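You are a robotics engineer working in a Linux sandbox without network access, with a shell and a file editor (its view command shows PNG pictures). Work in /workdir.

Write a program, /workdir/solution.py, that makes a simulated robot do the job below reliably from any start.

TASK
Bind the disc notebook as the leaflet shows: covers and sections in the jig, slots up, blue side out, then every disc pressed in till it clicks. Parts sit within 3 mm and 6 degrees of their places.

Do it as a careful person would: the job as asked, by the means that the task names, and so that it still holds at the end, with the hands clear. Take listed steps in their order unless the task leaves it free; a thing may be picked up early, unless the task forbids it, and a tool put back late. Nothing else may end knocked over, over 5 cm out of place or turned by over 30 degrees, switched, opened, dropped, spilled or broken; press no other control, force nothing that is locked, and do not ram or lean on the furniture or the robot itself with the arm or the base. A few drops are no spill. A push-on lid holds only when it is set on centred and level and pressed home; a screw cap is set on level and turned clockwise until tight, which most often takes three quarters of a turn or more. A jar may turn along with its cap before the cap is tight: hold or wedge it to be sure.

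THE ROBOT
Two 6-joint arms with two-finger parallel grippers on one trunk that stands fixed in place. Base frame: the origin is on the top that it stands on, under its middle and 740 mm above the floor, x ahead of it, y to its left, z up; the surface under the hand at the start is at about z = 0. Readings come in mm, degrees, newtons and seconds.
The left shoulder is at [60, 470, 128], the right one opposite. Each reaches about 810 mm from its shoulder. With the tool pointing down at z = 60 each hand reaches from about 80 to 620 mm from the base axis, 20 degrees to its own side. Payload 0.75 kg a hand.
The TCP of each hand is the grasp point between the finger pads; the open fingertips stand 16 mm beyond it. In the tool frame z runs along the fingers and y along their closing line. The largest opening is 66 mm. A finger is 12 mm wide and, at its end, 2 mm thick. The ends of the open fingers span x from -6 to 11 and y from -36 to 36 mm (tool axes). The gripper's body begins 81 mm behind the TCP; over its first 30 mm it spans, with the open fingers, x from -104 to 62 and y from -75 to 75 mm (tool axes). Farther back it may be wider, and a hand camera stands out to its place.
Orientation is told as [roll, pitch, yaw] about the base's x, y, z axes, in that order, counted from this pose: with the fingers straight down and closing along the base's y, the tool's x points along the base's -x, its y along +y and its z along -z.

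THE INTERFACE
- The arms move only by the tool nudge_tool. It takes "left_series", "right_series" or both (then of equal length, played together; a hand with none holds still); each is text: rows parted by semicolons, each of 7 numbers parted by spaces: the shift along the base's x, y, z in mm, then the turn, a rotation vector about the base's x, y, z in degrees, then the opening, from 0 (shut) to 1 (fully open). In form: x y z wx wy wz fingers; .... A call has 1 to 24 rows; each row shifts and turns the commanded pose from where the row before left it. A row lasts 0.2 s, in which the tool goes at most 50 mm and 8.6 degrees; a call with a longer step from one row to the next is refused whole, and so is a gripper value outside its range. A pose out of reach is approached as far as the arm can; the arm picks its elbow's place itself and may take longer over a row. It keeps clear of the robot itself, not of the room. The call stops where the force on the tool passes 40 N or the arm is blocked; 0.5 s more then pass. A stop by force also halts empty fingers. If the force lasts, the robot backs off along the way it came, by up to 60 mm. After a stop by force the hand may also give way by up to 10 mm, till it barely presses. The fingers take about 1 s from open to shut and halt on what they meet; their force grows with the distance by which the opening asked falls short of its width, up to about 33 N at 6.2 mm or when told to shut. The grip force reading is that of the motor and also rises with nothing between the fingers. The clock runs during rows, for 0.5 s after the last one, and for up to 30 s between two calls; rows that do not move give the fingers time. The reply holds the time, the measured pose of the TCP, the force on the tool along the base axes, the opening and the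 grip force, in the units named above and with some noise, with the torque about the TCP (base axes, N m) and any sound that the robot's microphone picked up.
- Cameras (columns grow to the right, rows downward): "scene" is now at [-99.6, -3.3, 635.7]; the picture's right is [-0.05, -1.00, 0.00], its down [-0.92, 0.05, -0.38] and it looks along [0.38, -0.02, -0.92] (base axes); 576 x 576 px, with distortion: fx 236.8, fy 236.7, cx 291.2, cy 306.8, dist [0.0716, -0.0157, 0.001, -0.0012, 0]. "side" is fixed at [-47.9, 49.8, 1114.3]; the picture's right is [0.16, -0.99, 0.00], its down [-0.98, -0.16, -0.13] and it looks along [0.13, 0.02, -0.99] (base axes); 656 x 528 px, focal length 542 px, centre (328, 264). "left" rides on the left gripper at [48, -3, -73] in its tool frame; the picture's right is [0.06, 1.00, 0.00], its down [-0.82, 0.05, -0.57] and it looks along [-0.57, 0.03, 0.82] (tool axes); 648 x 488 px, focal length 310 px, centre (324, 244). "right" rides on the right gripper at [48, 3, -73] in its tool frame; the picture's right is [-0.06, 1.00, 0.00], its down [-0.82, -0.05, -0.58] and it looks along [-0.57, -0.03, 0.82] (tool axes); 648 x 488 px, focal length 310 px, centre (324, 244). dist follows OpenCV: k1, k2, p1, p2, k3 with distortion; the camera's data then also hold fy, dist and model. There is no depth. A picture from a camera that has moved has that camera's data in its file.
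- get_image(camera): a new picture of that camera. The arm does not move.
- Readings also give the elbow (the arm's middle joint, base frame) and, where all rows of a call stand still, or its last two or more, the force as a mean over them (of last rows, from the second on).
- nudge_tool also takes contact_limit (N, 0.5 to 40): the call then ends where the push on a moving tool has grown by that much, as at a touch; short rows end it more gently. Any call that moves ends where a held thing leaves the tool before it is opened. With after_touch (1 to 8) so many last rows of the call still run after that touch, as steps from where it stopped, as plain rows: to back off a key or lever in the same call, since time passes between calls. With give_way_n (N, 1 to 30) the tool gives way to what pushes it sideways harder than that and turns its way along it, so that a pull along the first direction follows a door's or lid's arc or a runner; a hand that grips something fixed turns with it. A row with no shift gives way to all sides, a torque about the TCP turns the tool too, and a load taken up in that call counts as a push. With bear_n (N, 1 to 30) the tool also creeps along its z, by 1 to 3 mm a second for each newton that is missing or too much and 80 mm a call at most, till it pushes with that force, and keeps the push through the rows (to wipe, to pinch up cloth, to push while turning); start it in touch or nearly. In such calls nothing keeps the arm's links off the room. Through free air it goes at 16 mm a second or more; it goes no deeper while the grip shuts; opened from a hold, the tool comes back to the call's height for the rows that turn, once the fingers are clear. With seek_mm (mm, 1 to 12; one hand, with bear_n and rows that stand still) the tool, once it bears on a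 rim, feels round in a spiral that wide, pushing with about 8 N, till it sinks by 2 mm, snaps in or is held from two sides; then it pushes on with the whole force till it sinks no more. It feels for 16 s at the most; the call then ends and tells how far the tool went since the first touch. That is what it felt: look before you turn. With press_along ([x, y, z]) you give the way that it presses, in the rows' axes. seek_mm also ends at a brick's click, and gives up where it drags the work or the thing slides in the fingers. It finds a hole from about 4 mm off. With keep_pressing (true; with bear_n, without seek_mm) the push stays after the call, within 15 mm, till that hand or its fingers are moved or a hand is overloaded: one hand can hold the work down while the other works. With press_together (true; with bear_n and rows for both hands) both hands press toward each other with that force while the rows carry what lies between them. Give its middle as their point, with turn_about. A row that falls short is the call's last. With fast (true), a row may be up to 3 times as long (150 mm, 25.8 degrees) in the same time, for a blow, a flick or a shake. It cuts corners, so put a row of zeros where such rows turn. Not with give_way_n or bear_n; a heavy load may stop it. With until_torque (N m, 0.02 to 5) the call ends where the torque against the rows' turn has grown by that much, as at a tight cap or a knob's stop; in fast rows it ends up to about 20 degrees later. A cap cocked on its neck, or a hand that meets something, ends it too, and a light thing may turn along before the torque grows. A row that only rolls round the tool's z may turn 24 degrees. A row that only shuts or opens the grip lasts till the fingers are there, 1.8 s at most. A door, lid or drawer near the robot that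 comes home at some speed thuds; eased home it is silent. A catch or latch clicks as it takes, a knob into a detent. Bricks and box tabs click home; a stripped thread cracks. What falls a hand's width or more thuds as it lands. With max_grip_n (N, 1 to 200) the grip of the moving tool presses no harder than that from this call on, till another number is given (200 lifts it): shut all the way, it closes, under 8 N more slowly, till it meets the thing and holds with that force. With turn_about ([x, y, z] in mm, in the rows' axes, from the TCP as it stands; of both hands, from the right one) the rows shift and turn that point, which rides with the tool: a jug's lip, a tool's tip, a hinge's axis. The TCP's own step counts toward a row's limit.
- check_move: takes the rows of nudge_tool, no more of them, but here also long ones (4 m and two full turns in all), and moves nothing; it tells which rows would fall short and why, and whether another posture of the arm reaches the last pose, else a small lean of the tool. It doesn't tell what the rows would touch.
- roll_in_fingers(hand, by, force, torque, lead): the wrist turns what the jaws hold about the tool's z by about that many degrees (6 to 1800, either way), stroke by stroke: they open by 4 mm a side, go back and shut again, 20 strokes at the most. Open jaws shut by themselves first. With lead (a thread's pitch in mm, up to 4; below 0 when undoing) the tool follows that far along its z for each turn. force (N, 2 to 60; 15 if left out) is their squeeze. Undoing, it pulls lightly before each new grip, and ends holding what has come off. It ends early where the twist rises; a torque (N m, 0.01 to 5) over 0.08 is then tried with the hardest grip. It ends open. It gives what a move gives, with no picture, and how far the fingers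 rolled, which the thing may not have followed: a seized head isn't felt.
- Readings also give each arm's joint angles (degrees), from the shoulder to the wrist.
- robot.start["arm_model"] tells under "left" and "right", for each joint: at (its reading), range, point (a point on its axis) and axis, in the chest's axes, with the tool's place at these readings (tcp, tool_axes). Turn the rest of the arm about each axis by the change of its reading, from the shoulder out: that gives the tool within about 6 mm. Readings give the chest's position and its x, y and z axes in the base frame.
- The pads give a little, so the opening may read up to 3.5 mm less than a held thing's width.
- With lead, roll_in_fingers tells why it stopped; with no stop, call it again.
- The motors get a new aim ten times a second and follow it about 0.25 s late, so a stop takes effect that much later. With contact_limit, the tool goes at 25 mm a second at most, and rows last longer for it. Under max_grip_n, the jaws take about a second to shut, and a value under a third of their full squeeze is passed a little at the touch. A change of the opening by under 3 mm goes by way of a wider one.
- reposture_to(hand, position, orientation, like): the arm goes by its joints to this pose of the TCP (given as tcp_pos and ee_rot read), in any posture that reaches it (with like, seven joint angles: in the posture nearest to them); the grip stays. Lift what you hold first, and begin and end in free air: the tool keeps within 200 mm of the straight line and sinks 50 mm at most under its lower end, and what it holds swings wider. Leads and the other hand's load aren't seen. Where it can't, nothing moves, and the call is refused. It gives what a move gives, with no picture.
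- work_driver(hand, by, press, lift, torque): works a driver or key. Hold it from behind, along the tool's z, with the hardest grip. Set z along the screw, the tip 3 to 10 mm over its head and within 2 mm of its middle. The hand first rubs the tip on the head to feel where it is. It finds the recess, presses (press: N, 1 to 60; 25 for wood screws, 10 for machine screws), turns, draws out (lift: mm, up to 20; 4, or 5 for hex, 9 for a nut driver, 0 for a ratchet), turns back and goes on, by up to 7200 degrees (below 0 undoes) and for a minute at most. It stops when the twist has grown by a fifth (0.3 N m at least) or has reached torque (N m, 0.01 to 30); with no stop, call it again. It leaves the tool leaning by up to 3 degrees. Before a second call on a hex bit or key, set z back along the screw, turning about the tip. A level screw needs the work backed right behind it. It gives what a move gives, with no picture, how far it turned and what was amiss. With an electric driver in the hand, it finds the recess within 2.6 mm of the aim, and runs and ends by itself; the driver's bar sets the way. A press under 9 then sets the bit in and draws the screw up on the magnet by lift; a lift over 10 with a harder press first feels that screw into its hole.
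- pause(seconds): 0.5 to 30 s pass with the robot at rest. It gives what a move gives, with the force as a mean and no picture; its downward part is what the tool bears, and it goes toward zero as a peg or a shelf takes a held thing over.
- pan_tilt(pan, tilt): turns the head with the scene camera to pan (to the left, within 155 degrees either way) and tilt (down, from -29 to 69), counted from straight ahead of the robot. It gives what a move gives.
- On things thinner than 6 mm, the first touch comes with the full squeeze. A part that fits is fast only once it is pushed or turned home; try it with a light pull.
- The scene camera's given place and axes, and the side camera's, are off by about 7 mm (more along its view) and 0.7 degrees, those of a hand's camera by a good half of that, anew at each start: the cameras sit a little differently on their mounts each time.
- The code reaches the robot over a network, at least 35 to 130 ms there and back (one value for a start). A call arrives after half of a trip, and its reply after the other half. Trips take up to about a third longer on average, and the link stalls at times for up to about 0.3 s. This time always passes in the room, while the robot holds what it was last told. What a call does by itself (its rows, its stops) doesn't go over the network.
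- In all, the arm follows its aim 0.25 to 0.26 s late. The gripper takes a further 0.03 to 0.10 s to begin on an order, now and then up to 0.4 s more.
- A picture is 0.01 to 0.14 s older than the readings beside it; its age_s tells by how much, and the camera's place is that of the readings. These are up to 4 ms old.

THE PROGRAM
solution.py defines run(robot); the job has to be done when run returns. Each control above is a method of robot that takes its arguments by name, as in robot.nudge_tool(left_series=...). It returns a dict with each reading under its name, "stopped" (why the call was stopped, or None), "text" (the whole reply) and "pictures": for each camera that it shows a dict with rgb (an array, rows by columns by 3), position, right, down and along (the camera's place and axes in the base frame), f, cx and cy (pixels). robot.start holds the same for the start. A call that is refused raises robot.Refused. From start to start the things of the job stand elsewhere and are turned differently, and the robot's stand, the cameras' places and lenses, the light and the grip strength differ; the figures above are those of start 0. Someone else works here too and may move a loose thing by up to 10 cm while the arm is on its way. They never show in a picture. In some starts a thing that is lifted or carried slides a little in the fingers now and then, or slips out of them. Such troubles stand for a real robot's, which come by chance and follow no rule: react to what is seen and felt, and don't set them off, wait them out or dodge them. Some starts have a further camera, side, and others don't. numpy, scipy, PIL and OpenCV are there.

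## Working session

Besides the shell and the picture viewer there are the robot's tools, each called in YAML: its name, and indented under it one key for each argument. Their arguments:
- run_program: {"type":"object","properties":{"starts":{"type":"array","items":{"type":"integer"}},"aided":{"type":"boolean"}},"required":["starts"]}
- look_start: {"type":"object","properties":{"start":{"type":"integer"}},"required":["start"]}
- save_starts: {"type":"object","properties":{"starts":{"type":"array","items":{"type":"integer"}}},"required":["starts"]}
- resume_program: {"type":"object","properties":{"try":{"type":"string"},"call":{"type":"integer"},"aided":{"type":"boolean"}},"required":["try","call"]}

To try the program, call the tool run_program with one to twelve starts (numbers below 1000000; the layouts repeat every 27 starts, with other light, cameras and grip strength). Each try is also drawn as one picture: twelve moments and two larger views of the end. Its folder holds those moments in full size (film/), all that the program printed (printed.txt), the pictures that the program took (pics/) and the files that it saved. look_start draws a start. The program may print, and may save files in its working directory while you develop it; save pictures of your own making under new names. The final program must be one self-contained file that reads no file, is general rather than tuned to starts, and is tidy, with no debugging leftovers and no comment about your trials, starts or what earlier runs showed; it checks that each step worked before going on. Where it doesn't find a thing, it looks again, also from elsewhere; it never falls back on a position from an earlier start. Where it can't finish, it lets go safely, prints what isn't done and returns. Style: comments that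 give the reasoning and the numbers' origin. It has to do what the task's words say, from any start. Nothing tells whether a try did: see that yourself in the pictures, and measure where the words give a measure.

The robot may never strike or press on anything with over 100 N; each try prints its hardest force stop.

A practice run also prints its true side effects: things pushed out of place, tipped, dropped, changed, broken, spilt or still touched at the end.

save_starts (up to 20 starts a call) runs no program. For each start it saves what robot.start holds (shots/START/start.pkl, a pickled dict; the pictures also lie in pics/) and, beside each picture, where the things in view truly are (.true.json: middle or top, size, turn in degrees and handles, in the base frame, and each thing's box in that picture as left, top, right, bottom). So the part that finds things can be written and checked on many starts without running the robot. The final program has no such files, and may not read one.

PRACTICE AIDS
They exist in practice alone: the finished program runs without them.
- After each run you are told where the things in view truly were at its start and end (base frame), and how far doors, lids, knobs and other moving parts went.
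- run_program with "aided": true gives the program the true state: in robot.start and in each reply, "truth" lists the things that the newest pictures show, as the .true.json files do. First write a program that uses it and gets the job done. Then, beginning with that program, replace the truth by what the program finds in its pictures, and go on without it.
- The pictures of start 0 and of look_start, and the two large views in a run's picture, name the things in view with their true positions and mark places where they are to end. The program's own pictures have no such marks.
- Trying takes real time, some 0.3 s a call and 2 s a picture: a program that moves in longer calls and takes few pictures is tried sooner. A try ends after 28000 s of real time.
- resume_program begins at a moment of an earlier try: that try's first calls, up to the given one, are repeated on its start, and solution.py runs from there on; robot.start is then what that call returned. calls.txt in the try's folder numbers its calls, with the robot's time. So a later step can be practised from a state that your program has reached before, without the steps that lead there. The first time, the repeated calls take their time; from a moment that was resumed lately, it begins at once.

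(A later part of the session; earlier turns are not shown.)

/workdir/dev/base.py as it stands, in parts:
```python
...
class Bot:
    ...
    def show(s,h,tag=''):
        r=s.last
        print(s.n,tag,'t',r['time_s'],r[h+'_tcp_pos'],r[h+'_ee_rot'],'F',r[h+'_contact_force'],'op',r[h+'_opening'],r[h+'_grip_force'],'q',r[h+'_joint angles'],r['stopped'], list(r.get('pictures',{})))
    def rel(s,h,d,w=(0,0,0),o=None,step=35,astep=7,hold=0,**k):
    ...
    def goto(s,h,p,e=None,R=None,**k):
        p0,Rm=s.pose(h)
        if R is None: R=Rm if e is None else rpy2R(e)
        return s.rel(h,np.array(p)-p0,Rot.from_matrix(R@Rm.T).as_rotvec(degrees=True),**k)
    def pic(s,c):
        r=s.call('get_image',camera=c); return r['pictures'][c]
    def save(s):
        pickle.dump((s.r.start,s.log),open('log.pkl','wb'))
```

```bash
cd /workdir; ls runs/004_start0 runs/004_start0/pics; cat runs/004_start0/calls.txt | cut -c1-150 | head; cat > dev/mont.py <<'E'
import sys
from PIL import Image, ImageDraw
def mont(files,out,cols=2,scale=1.0):
    ims=[Image.open(f).convert('RGB') for f in files]
    w=int(max(i.width for i in ims)*scale); h=int(max(i.height for i in ims)*scale)
    W=Image.new('RGB',(w*cols,h*((len(ims)+cols-1)//cols)))
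    for k,(i,f) in enumerate(zip(ims,files)):
        i=i.resize((int(i.width*scale),int(i.height*scale)),Image.LANCZOS)
        ImageDraw.Draw(i).text((3,3),f.split('/')[-1],fill=(255,255,0))
        W.paste(i,((k%cols)*w,(k//cols)*h))
    W.save(out)
if __name__=='__main__':
    mont(sys.argv[4:],sys.argv[1],int(sys.argv[2]),float(sys.argv[3]))
E
python3 dev/mont.py pics/m.png 2 1 $(ls runs/004_start0/pics/*left.png | tail -6); python3 dev/mont.py pics/m2.png 2 1 $(ls runs/004_start0/pics/*right.png | tail -5) $(ls runs/004_start0/pics/*scene.png | tail -1); grep -n "joints allow" runs/004_start0/printed.txt
```

```text
runs/004_start0:
calls.txt
film
film.png
log.pkl
pics
printed.txt
solution.py

runs/004_start0/pics:
000_left.json
000_left.png
000_right.json
000_right.png
000_scene.json
000_scene.png
000_side.json
000_side.png
004_left.json
004_left.png
007_left.json
007_left.png
009_left.json
009_left.png
011_left.json
011_left.png
015_left.json
015_left.png
017_left.json
017_left.png
019_right.json
019_right.png
021_right.json
021_right.png
025_right.json
025_right.png
027_right.json
027_right.png
030_right.json
030_right.png
031_scene.json
031_scene.png
032_side.json
032_side.png
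1 3.2 s nudge_tool
2 4.0 s nudge_tool
3 4.7 s nudge_tool
4 4.8 s get_image
5 6.3 s nudge_tool
6 6.4 s get_image
7 7.8 s nudge_tool
8 7.8 s get_image
9 9.0 s nudge_tool
10 9.1 s get_image
20:left joints allow a turn about the tool's z of: [140.0, -200.0]
24:dict_keys(['stopped', 'text', 'time_s', 'left_tcp_pos', 'left_ee_rot', 'left_contact_force', 'left_ft_torque', 'left_opening', 'left_grip_force', 'left_joint angles', 'left_elbow', 'right_tcp_pos', 'right_ee_rot', 'right_contact_force', 'right_ft_torque', 'right_opening', 'right_grip_force', 'right_joint angles', 'right_elbow', "left joints allow a turn about the tool's z of", 'chest position', 'chest axes', 'head pan, tilt', 'truth', 'pictures'])
```

View /workdir/pics/m.png

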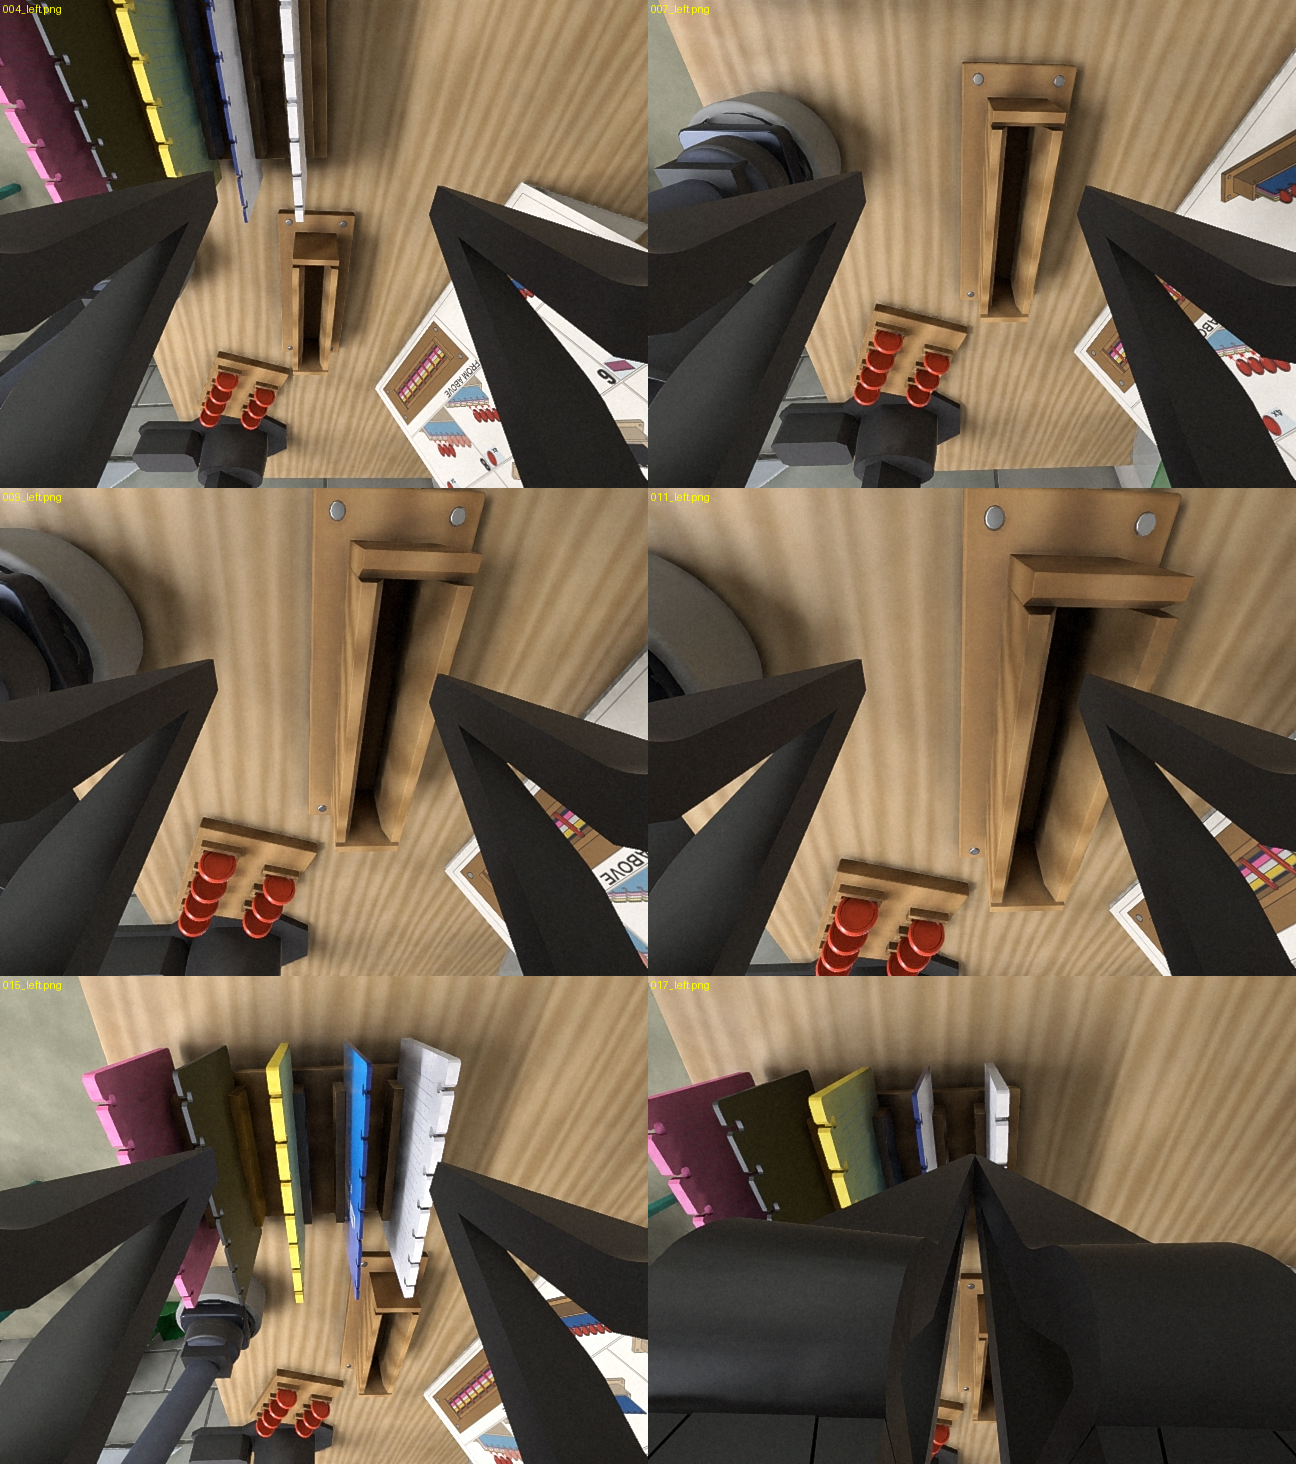

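View /workdir/pics/m2.png

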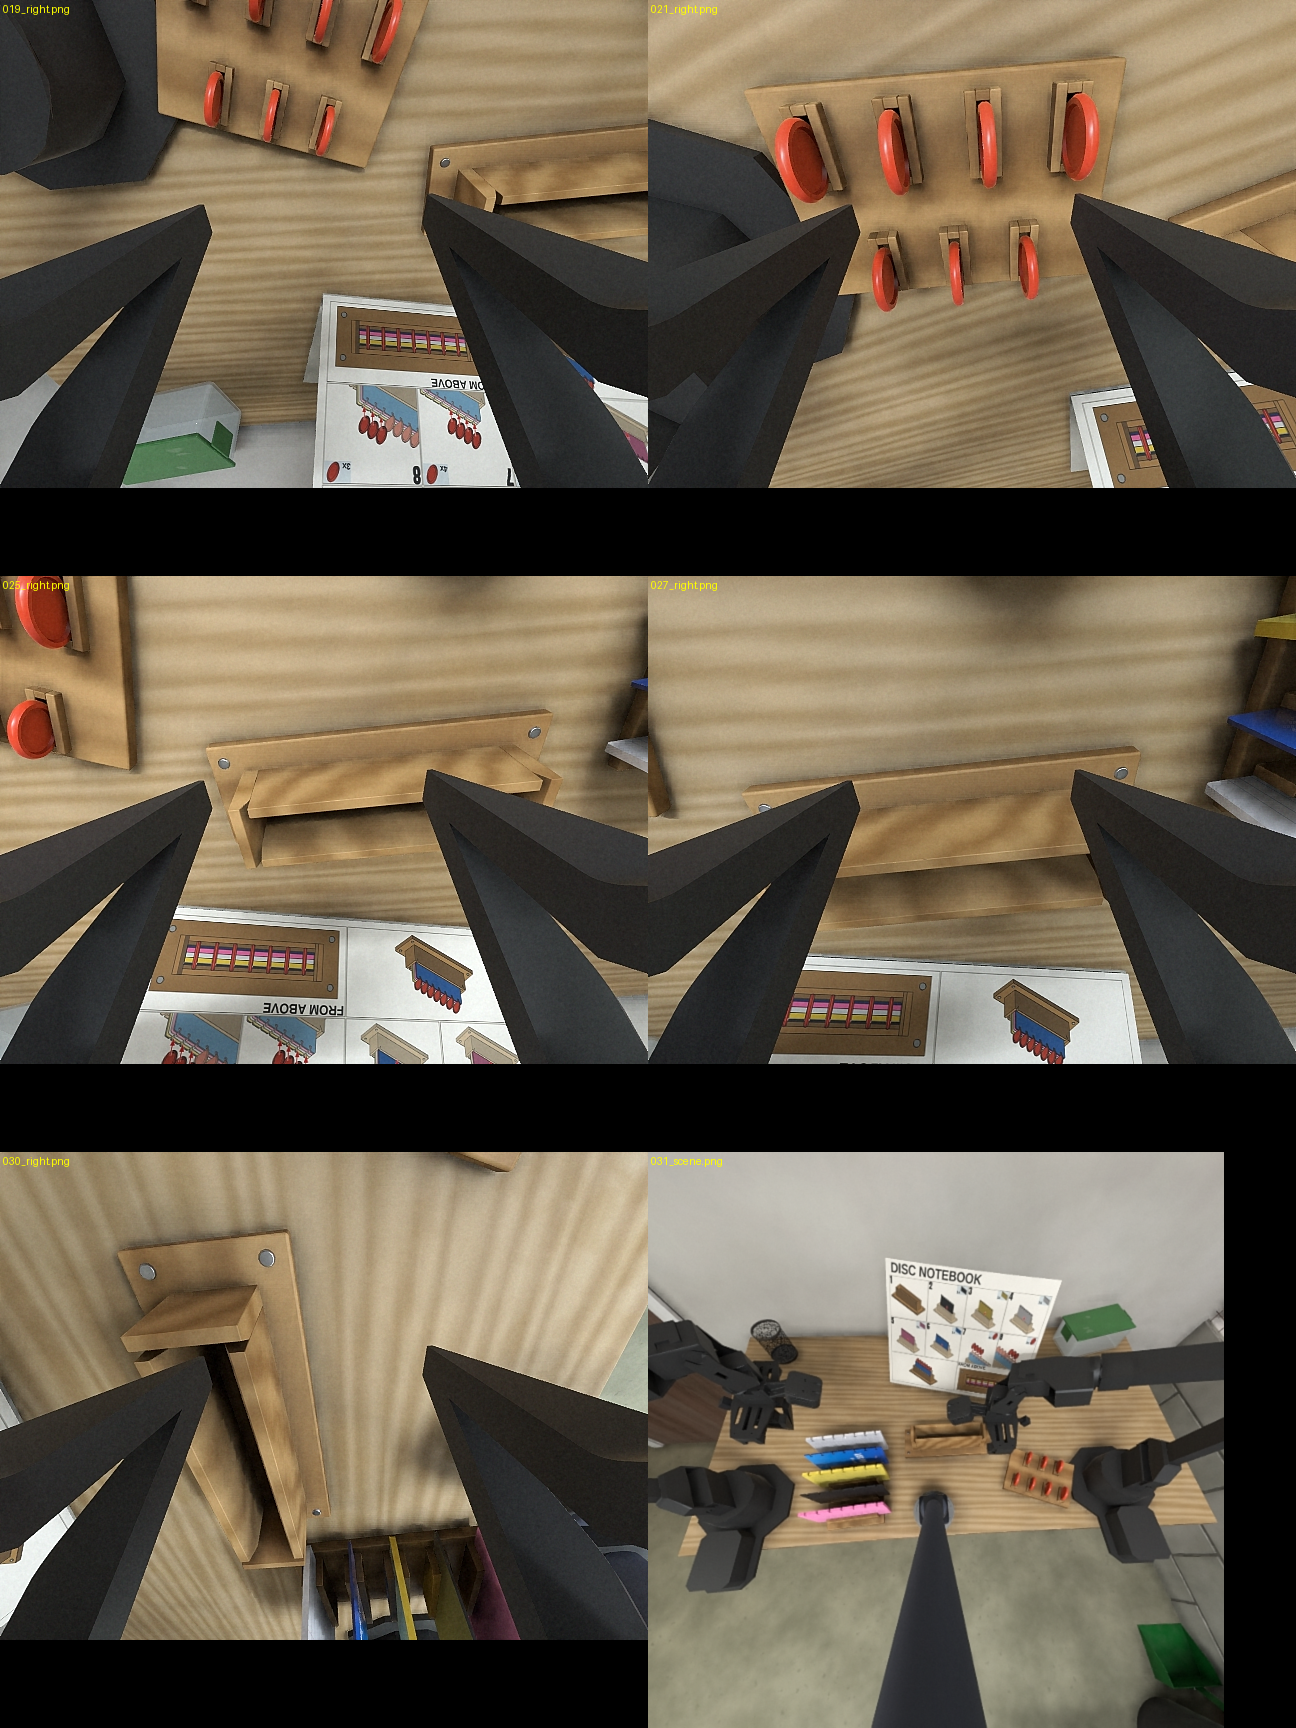

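```bash
cd /workdir; cat > dev/zoom.py <<'E'
import sys
from PIL import Image, ImageDraw
def zoom(f,box,s,grid=20,gamma=1.0):
    im=Image.open(f).convert('RGB').crop(box)
    if gamma!=1: im=im.point(lambda v:255*(v/255)**gamma)
    im=im.resize((im.width*s,im.height*s),Image.BICUBIC)
    d=ImageDraw.Draw(im)
    if grid:
        for x in range((box[0]//grid+1)*grid,box[2],grid):
            X=(x-box[0]+.5)*s; d.line([X,0,X,8],fill=(0,255,0)); d.text((X+2,8),str(x),fill=(0,255,0))
        for y in range((box[1]//grid+1)*grid,box[3],grid):
            Y=(y-box[1]+.5)*s; d.line([0,Y,8,Y],fill=(0,255,0)); d.text((10,Y-5),str(y),fill=(0,255,0))
    return im
def side(ims,out):
    W=Image.new('RGB',(sum(i.width for i in ims),max(i.height for i in ims))); x=0
    for i in ims: W.paste(i,(x,0)); x+=i.width
    W.save(out)
E
python3 -c "
import sys; sys.path.insert(0,'dev')
from zoom import *
p='runs/004_start0/pics/'
side([zoom(p+'011_left.png',(300,0,560,440),3,gamma=.7),zoom(p+'030_right.png',(100,60,350,440),3,gamma=.7)],'pics/z.png')
"
```

```text
(no output)
```

View /workdir/pics/z.png

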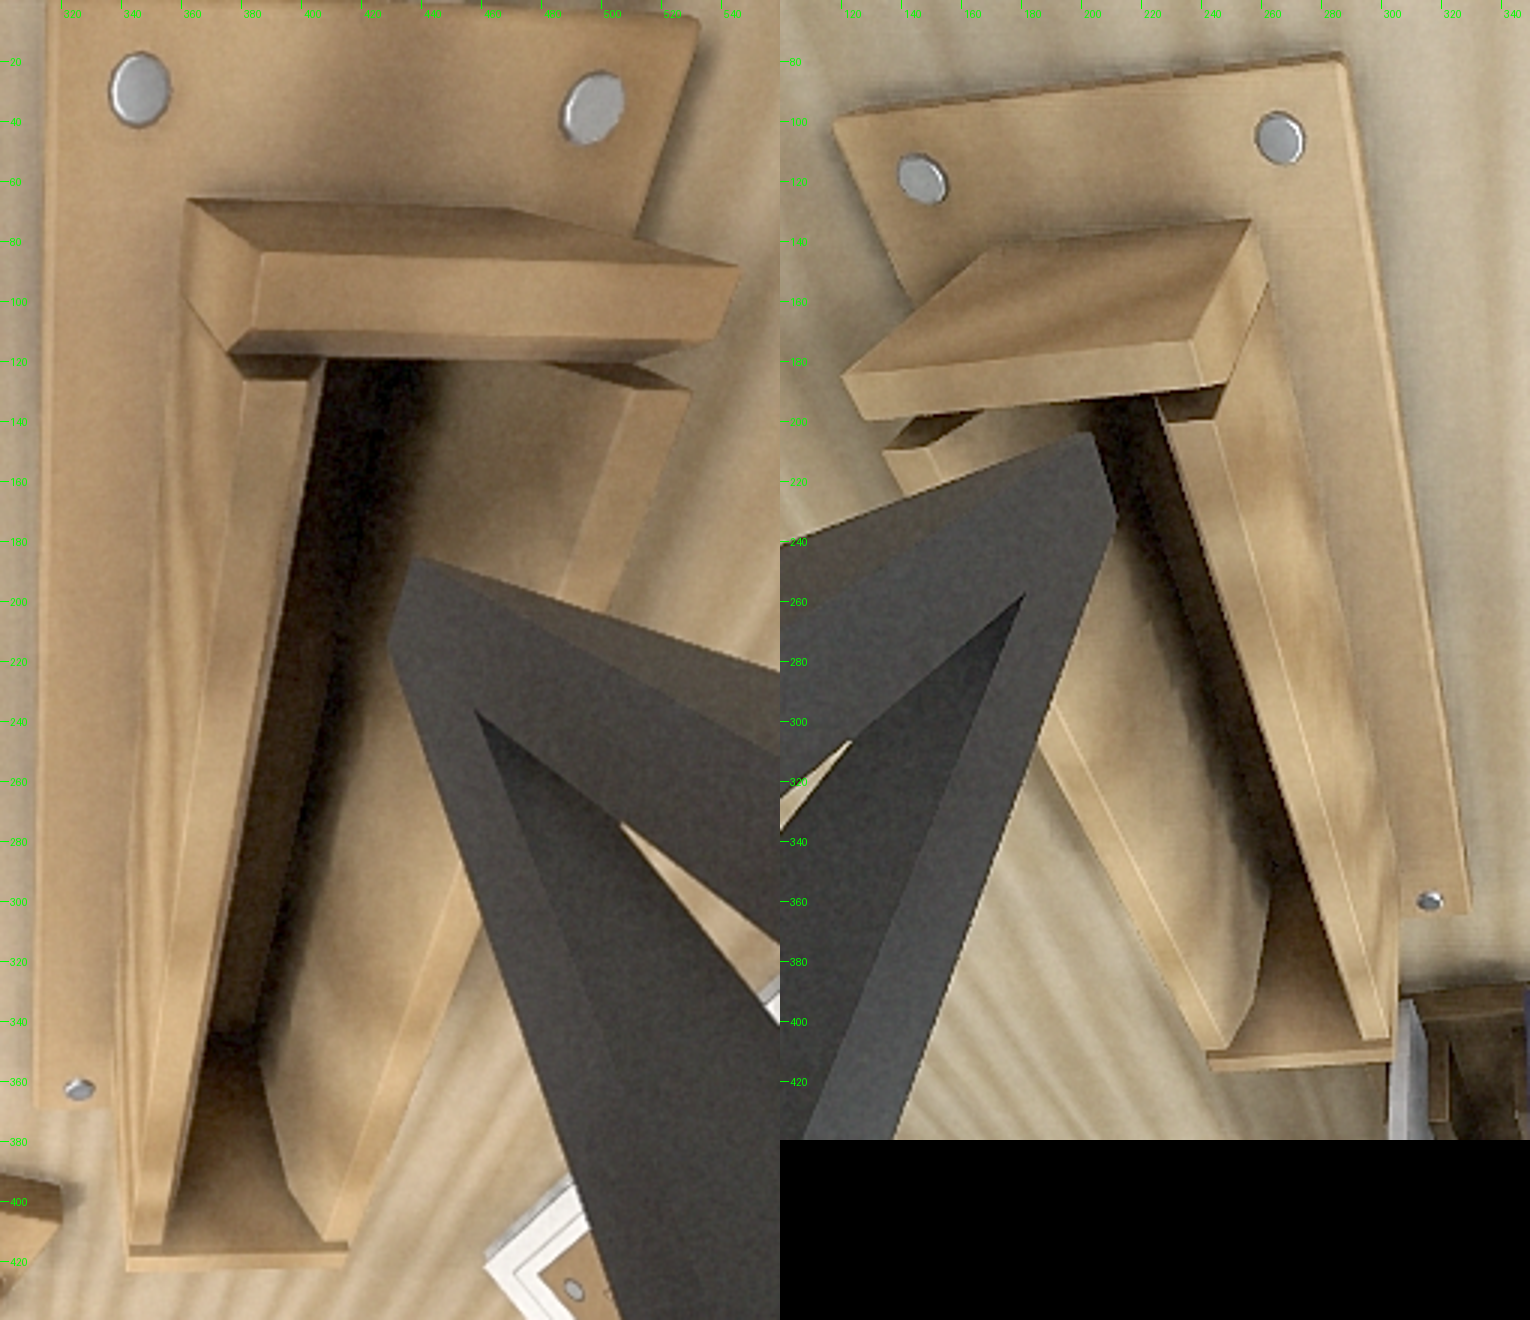

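```bash
cd /workdir; cat > dev/ba0.py <<'E'
import numpy as np, json, cv2
from scipy.optimize import least_squares
from scipy.spatial.transform import Rotation as Rot
p='runs/004_start0/pics/'
names=dict(su=105,sv=25,sz=9,pu=115,pv=35,pz=8,eo=100,ev=21,H=60,ei=94,hu=90,hc=45,wi=16,hv=12,Hs=60,hcs=45)
def P(k,a,b,g):
    return np.array({'screw':(g['su'],g['sv'],g['sz']),'plate':(g['pu'],g['pv'],g['pz']),'eob':(g['eo'],g['ev'],g['pz']),'eot':(g['eo'],g['ev'],g['H']),
     'eit':(g['ei'],g['ev'],g['H']),'ech':(g['hu'],g['ev'],g['hc']),'wo':(g['hu'],g['ev'],g['Hs']),'wi':(g['hu'],g['wi'],g['Hs']),'wch':(g['hu'],g['hv'],g['hcs']),'fl':(g['hu'],g['hv'],g['pz'])}[k])*[a,b,1]
obs={'011_left':[('screw',1,-1,346.5,29.5),('screw',1,1,497.5,35.5),('screw',-1,-1,326,362.5),('plate',1,1,532,6),('plate',-1,-1,311,368.5),
('eob',1,-1,362,65.5),('eob',1,1,470,69),('eot',1,-1,387,83.5),('eot',1,1,545.5,88),('eit',1,-1,385,109),('eit',1,1,536,113),('ech',1,-1,376,117.5),('ech',1,1,509.5,120),
('wo',1,-1,381,126),('wi',1,-1,402.5,126),('wi',1,1,511.5,129.5),('wo',1,1,530,129.5),('wo',-1,-1,343.5,414),('wi',-1,-1,354,414),('wi',-1,1,407.5,413),('wo',-1,1,415,413),
('eit',-1,-1,342.5,418),('eit',-1,1,415,417.5),('eot',-1,-1,342,423),('eot',-1,1,414.5,422.5),('wch',-1,1,395.5,396),('fl',-1,1,385,343)],
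'030_right':[('screw',-1,1,147,119),('screw',-1,-1,266.5,105.5),('screw',1,-1,316,360),('plate',-1,1,117.5,100),('plate',-1,-1,287,80),('plate',1,-1,330,364),
('eob',-1,1,169,143),('eob',-1,-1,256.5,132.5),('eot',-1,1,120,184.5),('eot',-1,-1,236,173),('eit',-1,1,127,199.5),('eit',-1,-1,238.5,189),('ech',-1,-1,248.5,187),
('wo',-1,-1,244,199.5),('wi',-1,-1,229,200),('wi',-1,1,149.5,208),('wo',-1,1,134.5,209.5),('wo',1,1,242,409),('wi',1,1,249.5,408.5),('wi',1,-1,294,406),('wo',1,-1,302,405.5),('eit',1,1,243,412.5),('eot',1,1,243.5,416.5),('wch',1,1,257.5,392.5),('fl',1,1,263,355)]}
cams={k:json.load(open(p+k+'.json')) for k in obs}
def res(x,show=False):
    g=dict(zip(names,x)); n=len(names); jx,jy,ja=x[n:n+3]; out=[]
    U=np.array([-np.sin(ja),np.cos(ja),0]); V=np.array([np.cos(ja),np.sin(ja),0])
    for i,(k,o) in enumerate(obs.items()):
        c=cams[k]; d=x[n+3+6*i:n+9+6*i]
        R=Rot.from_rotvec(d[3:],degrees=True).as_matrix()@np.array([c['right'],c['down'],c['along']]).T; t=np.array(c['position'])+d[:3]
        for kk,a,b,px,py in o:
            q=P(kk,a,b,g); w=np.array([jx,jy,q[2]])+U*q[0]+V*q[1]; z=R.T@(w-t)
            e=[c['f']*z[0]/z[2]+c['cx']-.5-px,c['f']*z[1]/z[2]+c['cy']-.5-py]; out+=e
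            if show and np.hypot(*e)>1: print(k,kk,a,b,np.round(e,1))
        out+=list(d[:3]/8)+list(d[3:]/4)
    out+=[(g['pz']-8)*3,(g['hu']-90)*3]
    return np.array(out)
x0=np.r_[list(names.values()),190,-40,0,np.zeros(12)]
s=least_squares(res,x0); res(s.x,True)
print({k:round(float(v),2) for k,v in zip(names,s.x)}); print(np.round(s.x[len(names):],2), np.sqrt(np.mean(s.fun**2)))
E
python3 dev/ba0.py
```

```text
011_left plate 1 1 [1.5 0.3]
011_left plate -1 -1 [1.2 1.9]
011_left wi 1 1 [-1.4 -0.7]
011_left wo -1 1 [ 1.5 -0.4]
011_left eot -1 1 [-1.5 -0.6]
011_left wch -1 1 [ 0.9 -1.1]
030_right plate -1 1 [-1.3  0.7]
030_right plate -1 -1 [-1.9  1.4]
030_right plate 1 -1 [-0.6  1.6]
030_right eob -1 1 [ 1.8 -1.7]
030_right eit -1 1 [1.3 0.1]
030_right eit -1 -1 [ 1.8 -0.5]
030_right wi -1 1 [-1.   0.3]
030_right wo 1 1 [-1.   0.7]
030_right eot 1 1 [1.2 0.7]
030_right wch 1 1 [-0.8  1. ]
030_right fl 1 1 [ 1.  -6.5]
{'su': 114.71, 'sv': 32.06, 'sz': 7.89, 'pu': 124.87, 'pv': 43.57, 'pz': 8.04, 'eo': 102.03, 'ev': 24.13, 'H': 62.33, 'ei': 95.17, 'hu': 90.09, 'hc': 50.26, 'wi': 17.69, 'hv': 13.6, 'Hs': 62.09, 'hcs': 49.96}
[ 2.1104e+02 -4.6930e+01  4.0000e-02  7.9000e-01 -2.3200e+00 -1.0340e+01
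  4.6000e-01 -1.8800e+00  7.2000e-01 -7.9000e-01  2.3200e+00 -1.4250e+01
  2.6300e+00 -1.1700e+00  2.3000e-01] 0.9470121217916849
```

```bash
cd /workdir; cat dev/base.py > solution.py; cat >> solution.py <<'E'
def run(robot):
    b=Bot(robot)
    h='left'
    b.goto(h,[210,200,260],[0,0,-90]); b.show(h)
    b.goto(h,[210,30,170],[0,0,-90]); b.show(h)
    b.rel(h,[0,0,0],hold=8); b.show(h); b.pic(h)
    for ax in range(3):
        for sg in [1]*6+[-1]*12+[1]*6:
            d=np.zeros(3); d[ax]=2.5*sg
            b.rel(h,d,hold=2); b.show(h,'ax%d %d'%(ax,sg))
    for ax in range(3):
        for sg in [1]*4+[-1]*8+[1]*4:
            d=np.zeros(3); d[ax]=1*sg
            b.rel(h,[0,0,0],d,hold=2); b.show(h,'rot%d %d'%(ax,sg))
    rng=np.random.default_rng(0)
    for i in range(24):
        p=np.array([210,45,175])+rng.uniform(-1,1,3)*[25,30,45]
        e=np.array([0,0,-90])+rng.uniform(-1,1,3)*[12,12,15]*(i>=10)
        b.goto(h,p,e,hold=3); b.show(h); b.pic(h)
    b.goto(h,[210,100,230],[0,0,-90]); 
    for p in [(94,270,200),(48,260,170),(48,230,135),(94,230,135),(140,230,135),(184,230,135),(4,230,135),(4,290,140)]:
        b.goto(h,p,[0,0,-86],hold=3); b.show(h); b.pic(h)
    b.goto(h,[160,330,260],[0,0,-90])
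    h='right'
    b.goto(h,[210,-130,220],[0,0,90]); b.show(h)
    for i in range(16):
        p=np.array([210,-135,175])+rng.uniform(-1,1,3)*[25,30,45]
        e=np.array([0,0,90])+rng.uniform(-1,1,3)*[12,12,15]*(i>=6)
        b.goto(h,p,e,hold=3); b.show(h); b.pic(h)
    for i in range(8):
        p=np.array([130,-47,175])+rng.uniform(-1,1,3)*[20,50,45]
        e=np.array([0,0,0])+rng.uniform(-1,1,3)*[8,8,15]*(i>=4)
        b.goto(h,p,e,hold=3); b.show(h); b.pic(h)
    b.save()
E
```

```text
(no output)
```

run_program:
  starts: [0]

```text
start 0: the program ran to its end; ended at 255 s after 239 calls; force stops 0; side effects: none; picture: runs/005_start0/film.png
truly, at the start (base frame, mm): black back cover middle [48.0, 201.0, 62.0], turned -86.0 degrees; yellow leaf section middle [94.0, 204.0, 62.0], turned -86.0 degrees; white leaf section middle [184.0, 210.0, 62.0], turned -86.0 degrees; pink leaf section middle [4.0, 198.0, 62.0], turned -86.0 degrees; blue front cover middle [140.0, 207.0, 62.0], turned -86.0 degrees; binding disc middle [72.0, -222.0, 32.0], turned -111.0 degrees; binding disc middle [58.0, -259.0, 32.0], turned -111.0 degrees; binding disc middle [43.0, -296.0, 32.0], turned -111.0 degrees; binding disc middle [29.0, -334.0, 32.0], turned -111.0 degrees; binding disc middle [130.0, -266.0, 32.0], turned -111.0 degrees; binding disc middle [116.0, -303.0, 32.0], turned -111.0 degrees; binding disc middle [101.0, -340.0, 32.0], turned -111.0 degrees; disc notebook leaflet middle [472.0, -106.0, 133.0], turned -105.0 degrees; disc stand middle [82.0, -290.0, 11.0], turned -111.0 degrees; pen pot middle [560.0, 470.0, 49.0], turned -90.0 degrees; left clip middle [539.0, -453.0, 64.0], turned to -0.0 degrees (shut 0.0,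 open 100.0)
truly, at the end (base frame, mm): black back cover middle [48.0, 201.0, 62.0], turned -86.0 degrees; yellow leaf section middle [94.0, 204.0, 62.0], turned -86.0 degrees; white leaf section middle [184.0, 210.0, 62.0], turned -86.0 degrees; pink leaf section middle [4.0, 198.0, 62.0], turned -86.0 degrees; blue front cover middle [140.0, 207.0, 62.0], turned -86.0 degrees; binding disc middle [72.0, -222.0, 32.0], turned -111.0 degrees; binding disc middle [58.0, -259.0, 32.0], turned -111.0 degrees; binding disc middle [43.0, -296.0, 32.0], turned -111.0 degrees; binding disc middle [29.0, -334.0, 32.0], turned -111.0 degrees; binding disc middle [130.0, -266.0, 32.0], turned -111.0 degrees; binding disc middle [116.0, -303.0, 32.0], turned -111.0 degrees; binding disc middle [101.0, -340.0, 32.0], turned -111.0 degrees; sheet rack middle [94.0, 204.0, 21.0], turned -86.0 degrees; disc stand middle [82.0, -290.0, 11.0], turned -111.0 degrees; disc notebook leaflet middle [472.0, -106.0, 133.0], turned -105.0 degrees
truly, parts that move: left clip turns from 0 (shut) to 100 (open) degrees: -0 at the start, -0 to -0 on the way, -0 at the end
.9, 5.8, 0.0, 89.6, 0.0, 84.4, -26.0] None []
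204  t 222.4 [227.7, -147.1, 148.4] [3.6, 4.7, 80.5] F [-0.5, 1.2, 3.0] op 66.0 0.2 q [61.5, 6.3, 0.0, 97.7, 1.9, 81.6, -19.2] None []
206  t 224.2 [205.9, -114.5, 169.2] [3.0, -5.7, 89.6] F [1.6, 0.9, -2.1] op 66.0 0.1 q [65.1, 3.1, 0.0, 97.9, 5.2, 75.2, -25.9] None []
208  t 225.9 [211.0, -153.6, 223.5] [1.4, -12.9, 98.5] F [2.3, 5.4, 2.3] op 66.0 0.0 q [59.3, -7.9, 0.0, 100.8, 9.4, 78.1, -40.7] None []
210  t 227.9 [233.3, -135.5, 160.4] [-7.7, 4.1, 81.4] F [-2.6, -6.0, -2.1] op 66.0 0.1 q [67.1, 5.8, 0.0, 96.2, -8.6, 80.2, -13.0] None []
212  t 229.8 [215.6, -126.5, 209.1] [-9.6, 1.0, 96.9] F [0.6, 0.1, -3.3] op 66.0 0.0 q [70.4, 1.0, 0.0, 93.0, -9.1, 82.7, -25.7] None []
214  t 231.6 [191.7, -139.8, 142.1] [4.6, -10.8, 86.8] F [3.1, 6.1, 1.4] op 66.0 0.1 q [63.5, -3.4, 0.0, 111.6, 9.4, 64.1, -27.3] None []
216  t 233.6 [227.1, -137.4, 213.1] [6.5, 9.8, 79.3] F [-2.7, -7.1, -3.3] op 66.0 0.1 q [61.6, 10.1, 0.0, 80.7, 3.3, 100.6, -16.9] None []
218  t 235.3 [193.1, -159.5, 206.7] [3.5, 0.4, 79.4] F [3.1, 5.9, 2.0] op 66.0 0.0 q [64.8, -3.1, 0.0, 97.9, 3.3, 86.6, -14.9] None []
220  t 237.1 [212.9, -149.4, 195.9] [-0.8, -0.3, 98.8] F [-3.4, -4.9, -2.3] op 66.0 0.2 q [64.7, -0.9, 0.0, 97.3, -0.5, 83.0, -34.1] None []
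222  t 238.7 [194.8, -129.0, 150.8] [6.9, -0.6, 103.9] F [0.2, -0.5, 1.5] op 66.0 0.0 q [65.4, 5.5, 0.0, 98.3, 5.8, 80.1, -39.8] None []
224  t 243.0 [117.4, -1.0, 196.6] [-1.6, -0.6, 0.8] F [-0.9, -9.9, -3.5] op 66.0 0.2 q [83.3, 24.5, 0.0, 61.7, -0.7, 95.4, 82.4] None []
226  t 244.6 [133.3, -3.5, 129.6] [-0.8, 0.1, -0.3] F [1.4, 9.1, 0.5] op 66.0 0.1 q [81.1, 24.5, 0.0, 74.5, 0.0, 81.8, 81.3] None []
228  t 246.3 [148.8, -19.3, 169.3] [-0.4, 0.2, 0.3] F [-0.8, 1.6, -3.8] op 66.0 0.0 q [78.8, 20.6, 0.0, 72.9, 0.2, 86.9, 78.4] None []
230  t 247.7 [141.9, -18.1, 201.7] [0.0, 0.1, -0.2] F [1.2, 0.1, -3.1] op 66.0 0.1 q [79.7, 20.3, 0.0, 67.3, 0.2, 92.4, 79.9] None []
232  t 249.5 [123.5, -52.8, 185.2] [-5.2, -2.3, -14.7] F [1.8, 9.4, 1.8] op 66.0 0.0 q [82.1, 16.3, 0.0, 76.6, -1.6, 92.6, 96.9] None []
234  t 251.8 [136.7, -16.8, 147.9] [3.4, 6.0, 14.1] F [-1.5, -5.6, -0.6] op 66.0 0.0 q [77.4, 20.5, 0.0, 77.6, 7.0, 81.7, 62.4] None []
236  t 253.6 [145.9, -48.4, 212.9] [7.6, 0.1, 8.3] F [1.7, 8.1, 1.7] op 66.0 0.1 q [77.2, 9.0, 0.0, 81.8, 2.9, 82.1, 68.6] None []
238  t 255.0 [147.7, -54.9, 211.8] [3.4, -3.4, 7.7] F [-1.1, -6.9, -2.2] op 66.0 0.0 q [79.0, 9.8, 0.0, 80.8, -2.1, 85.2, 71.3] None []
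```

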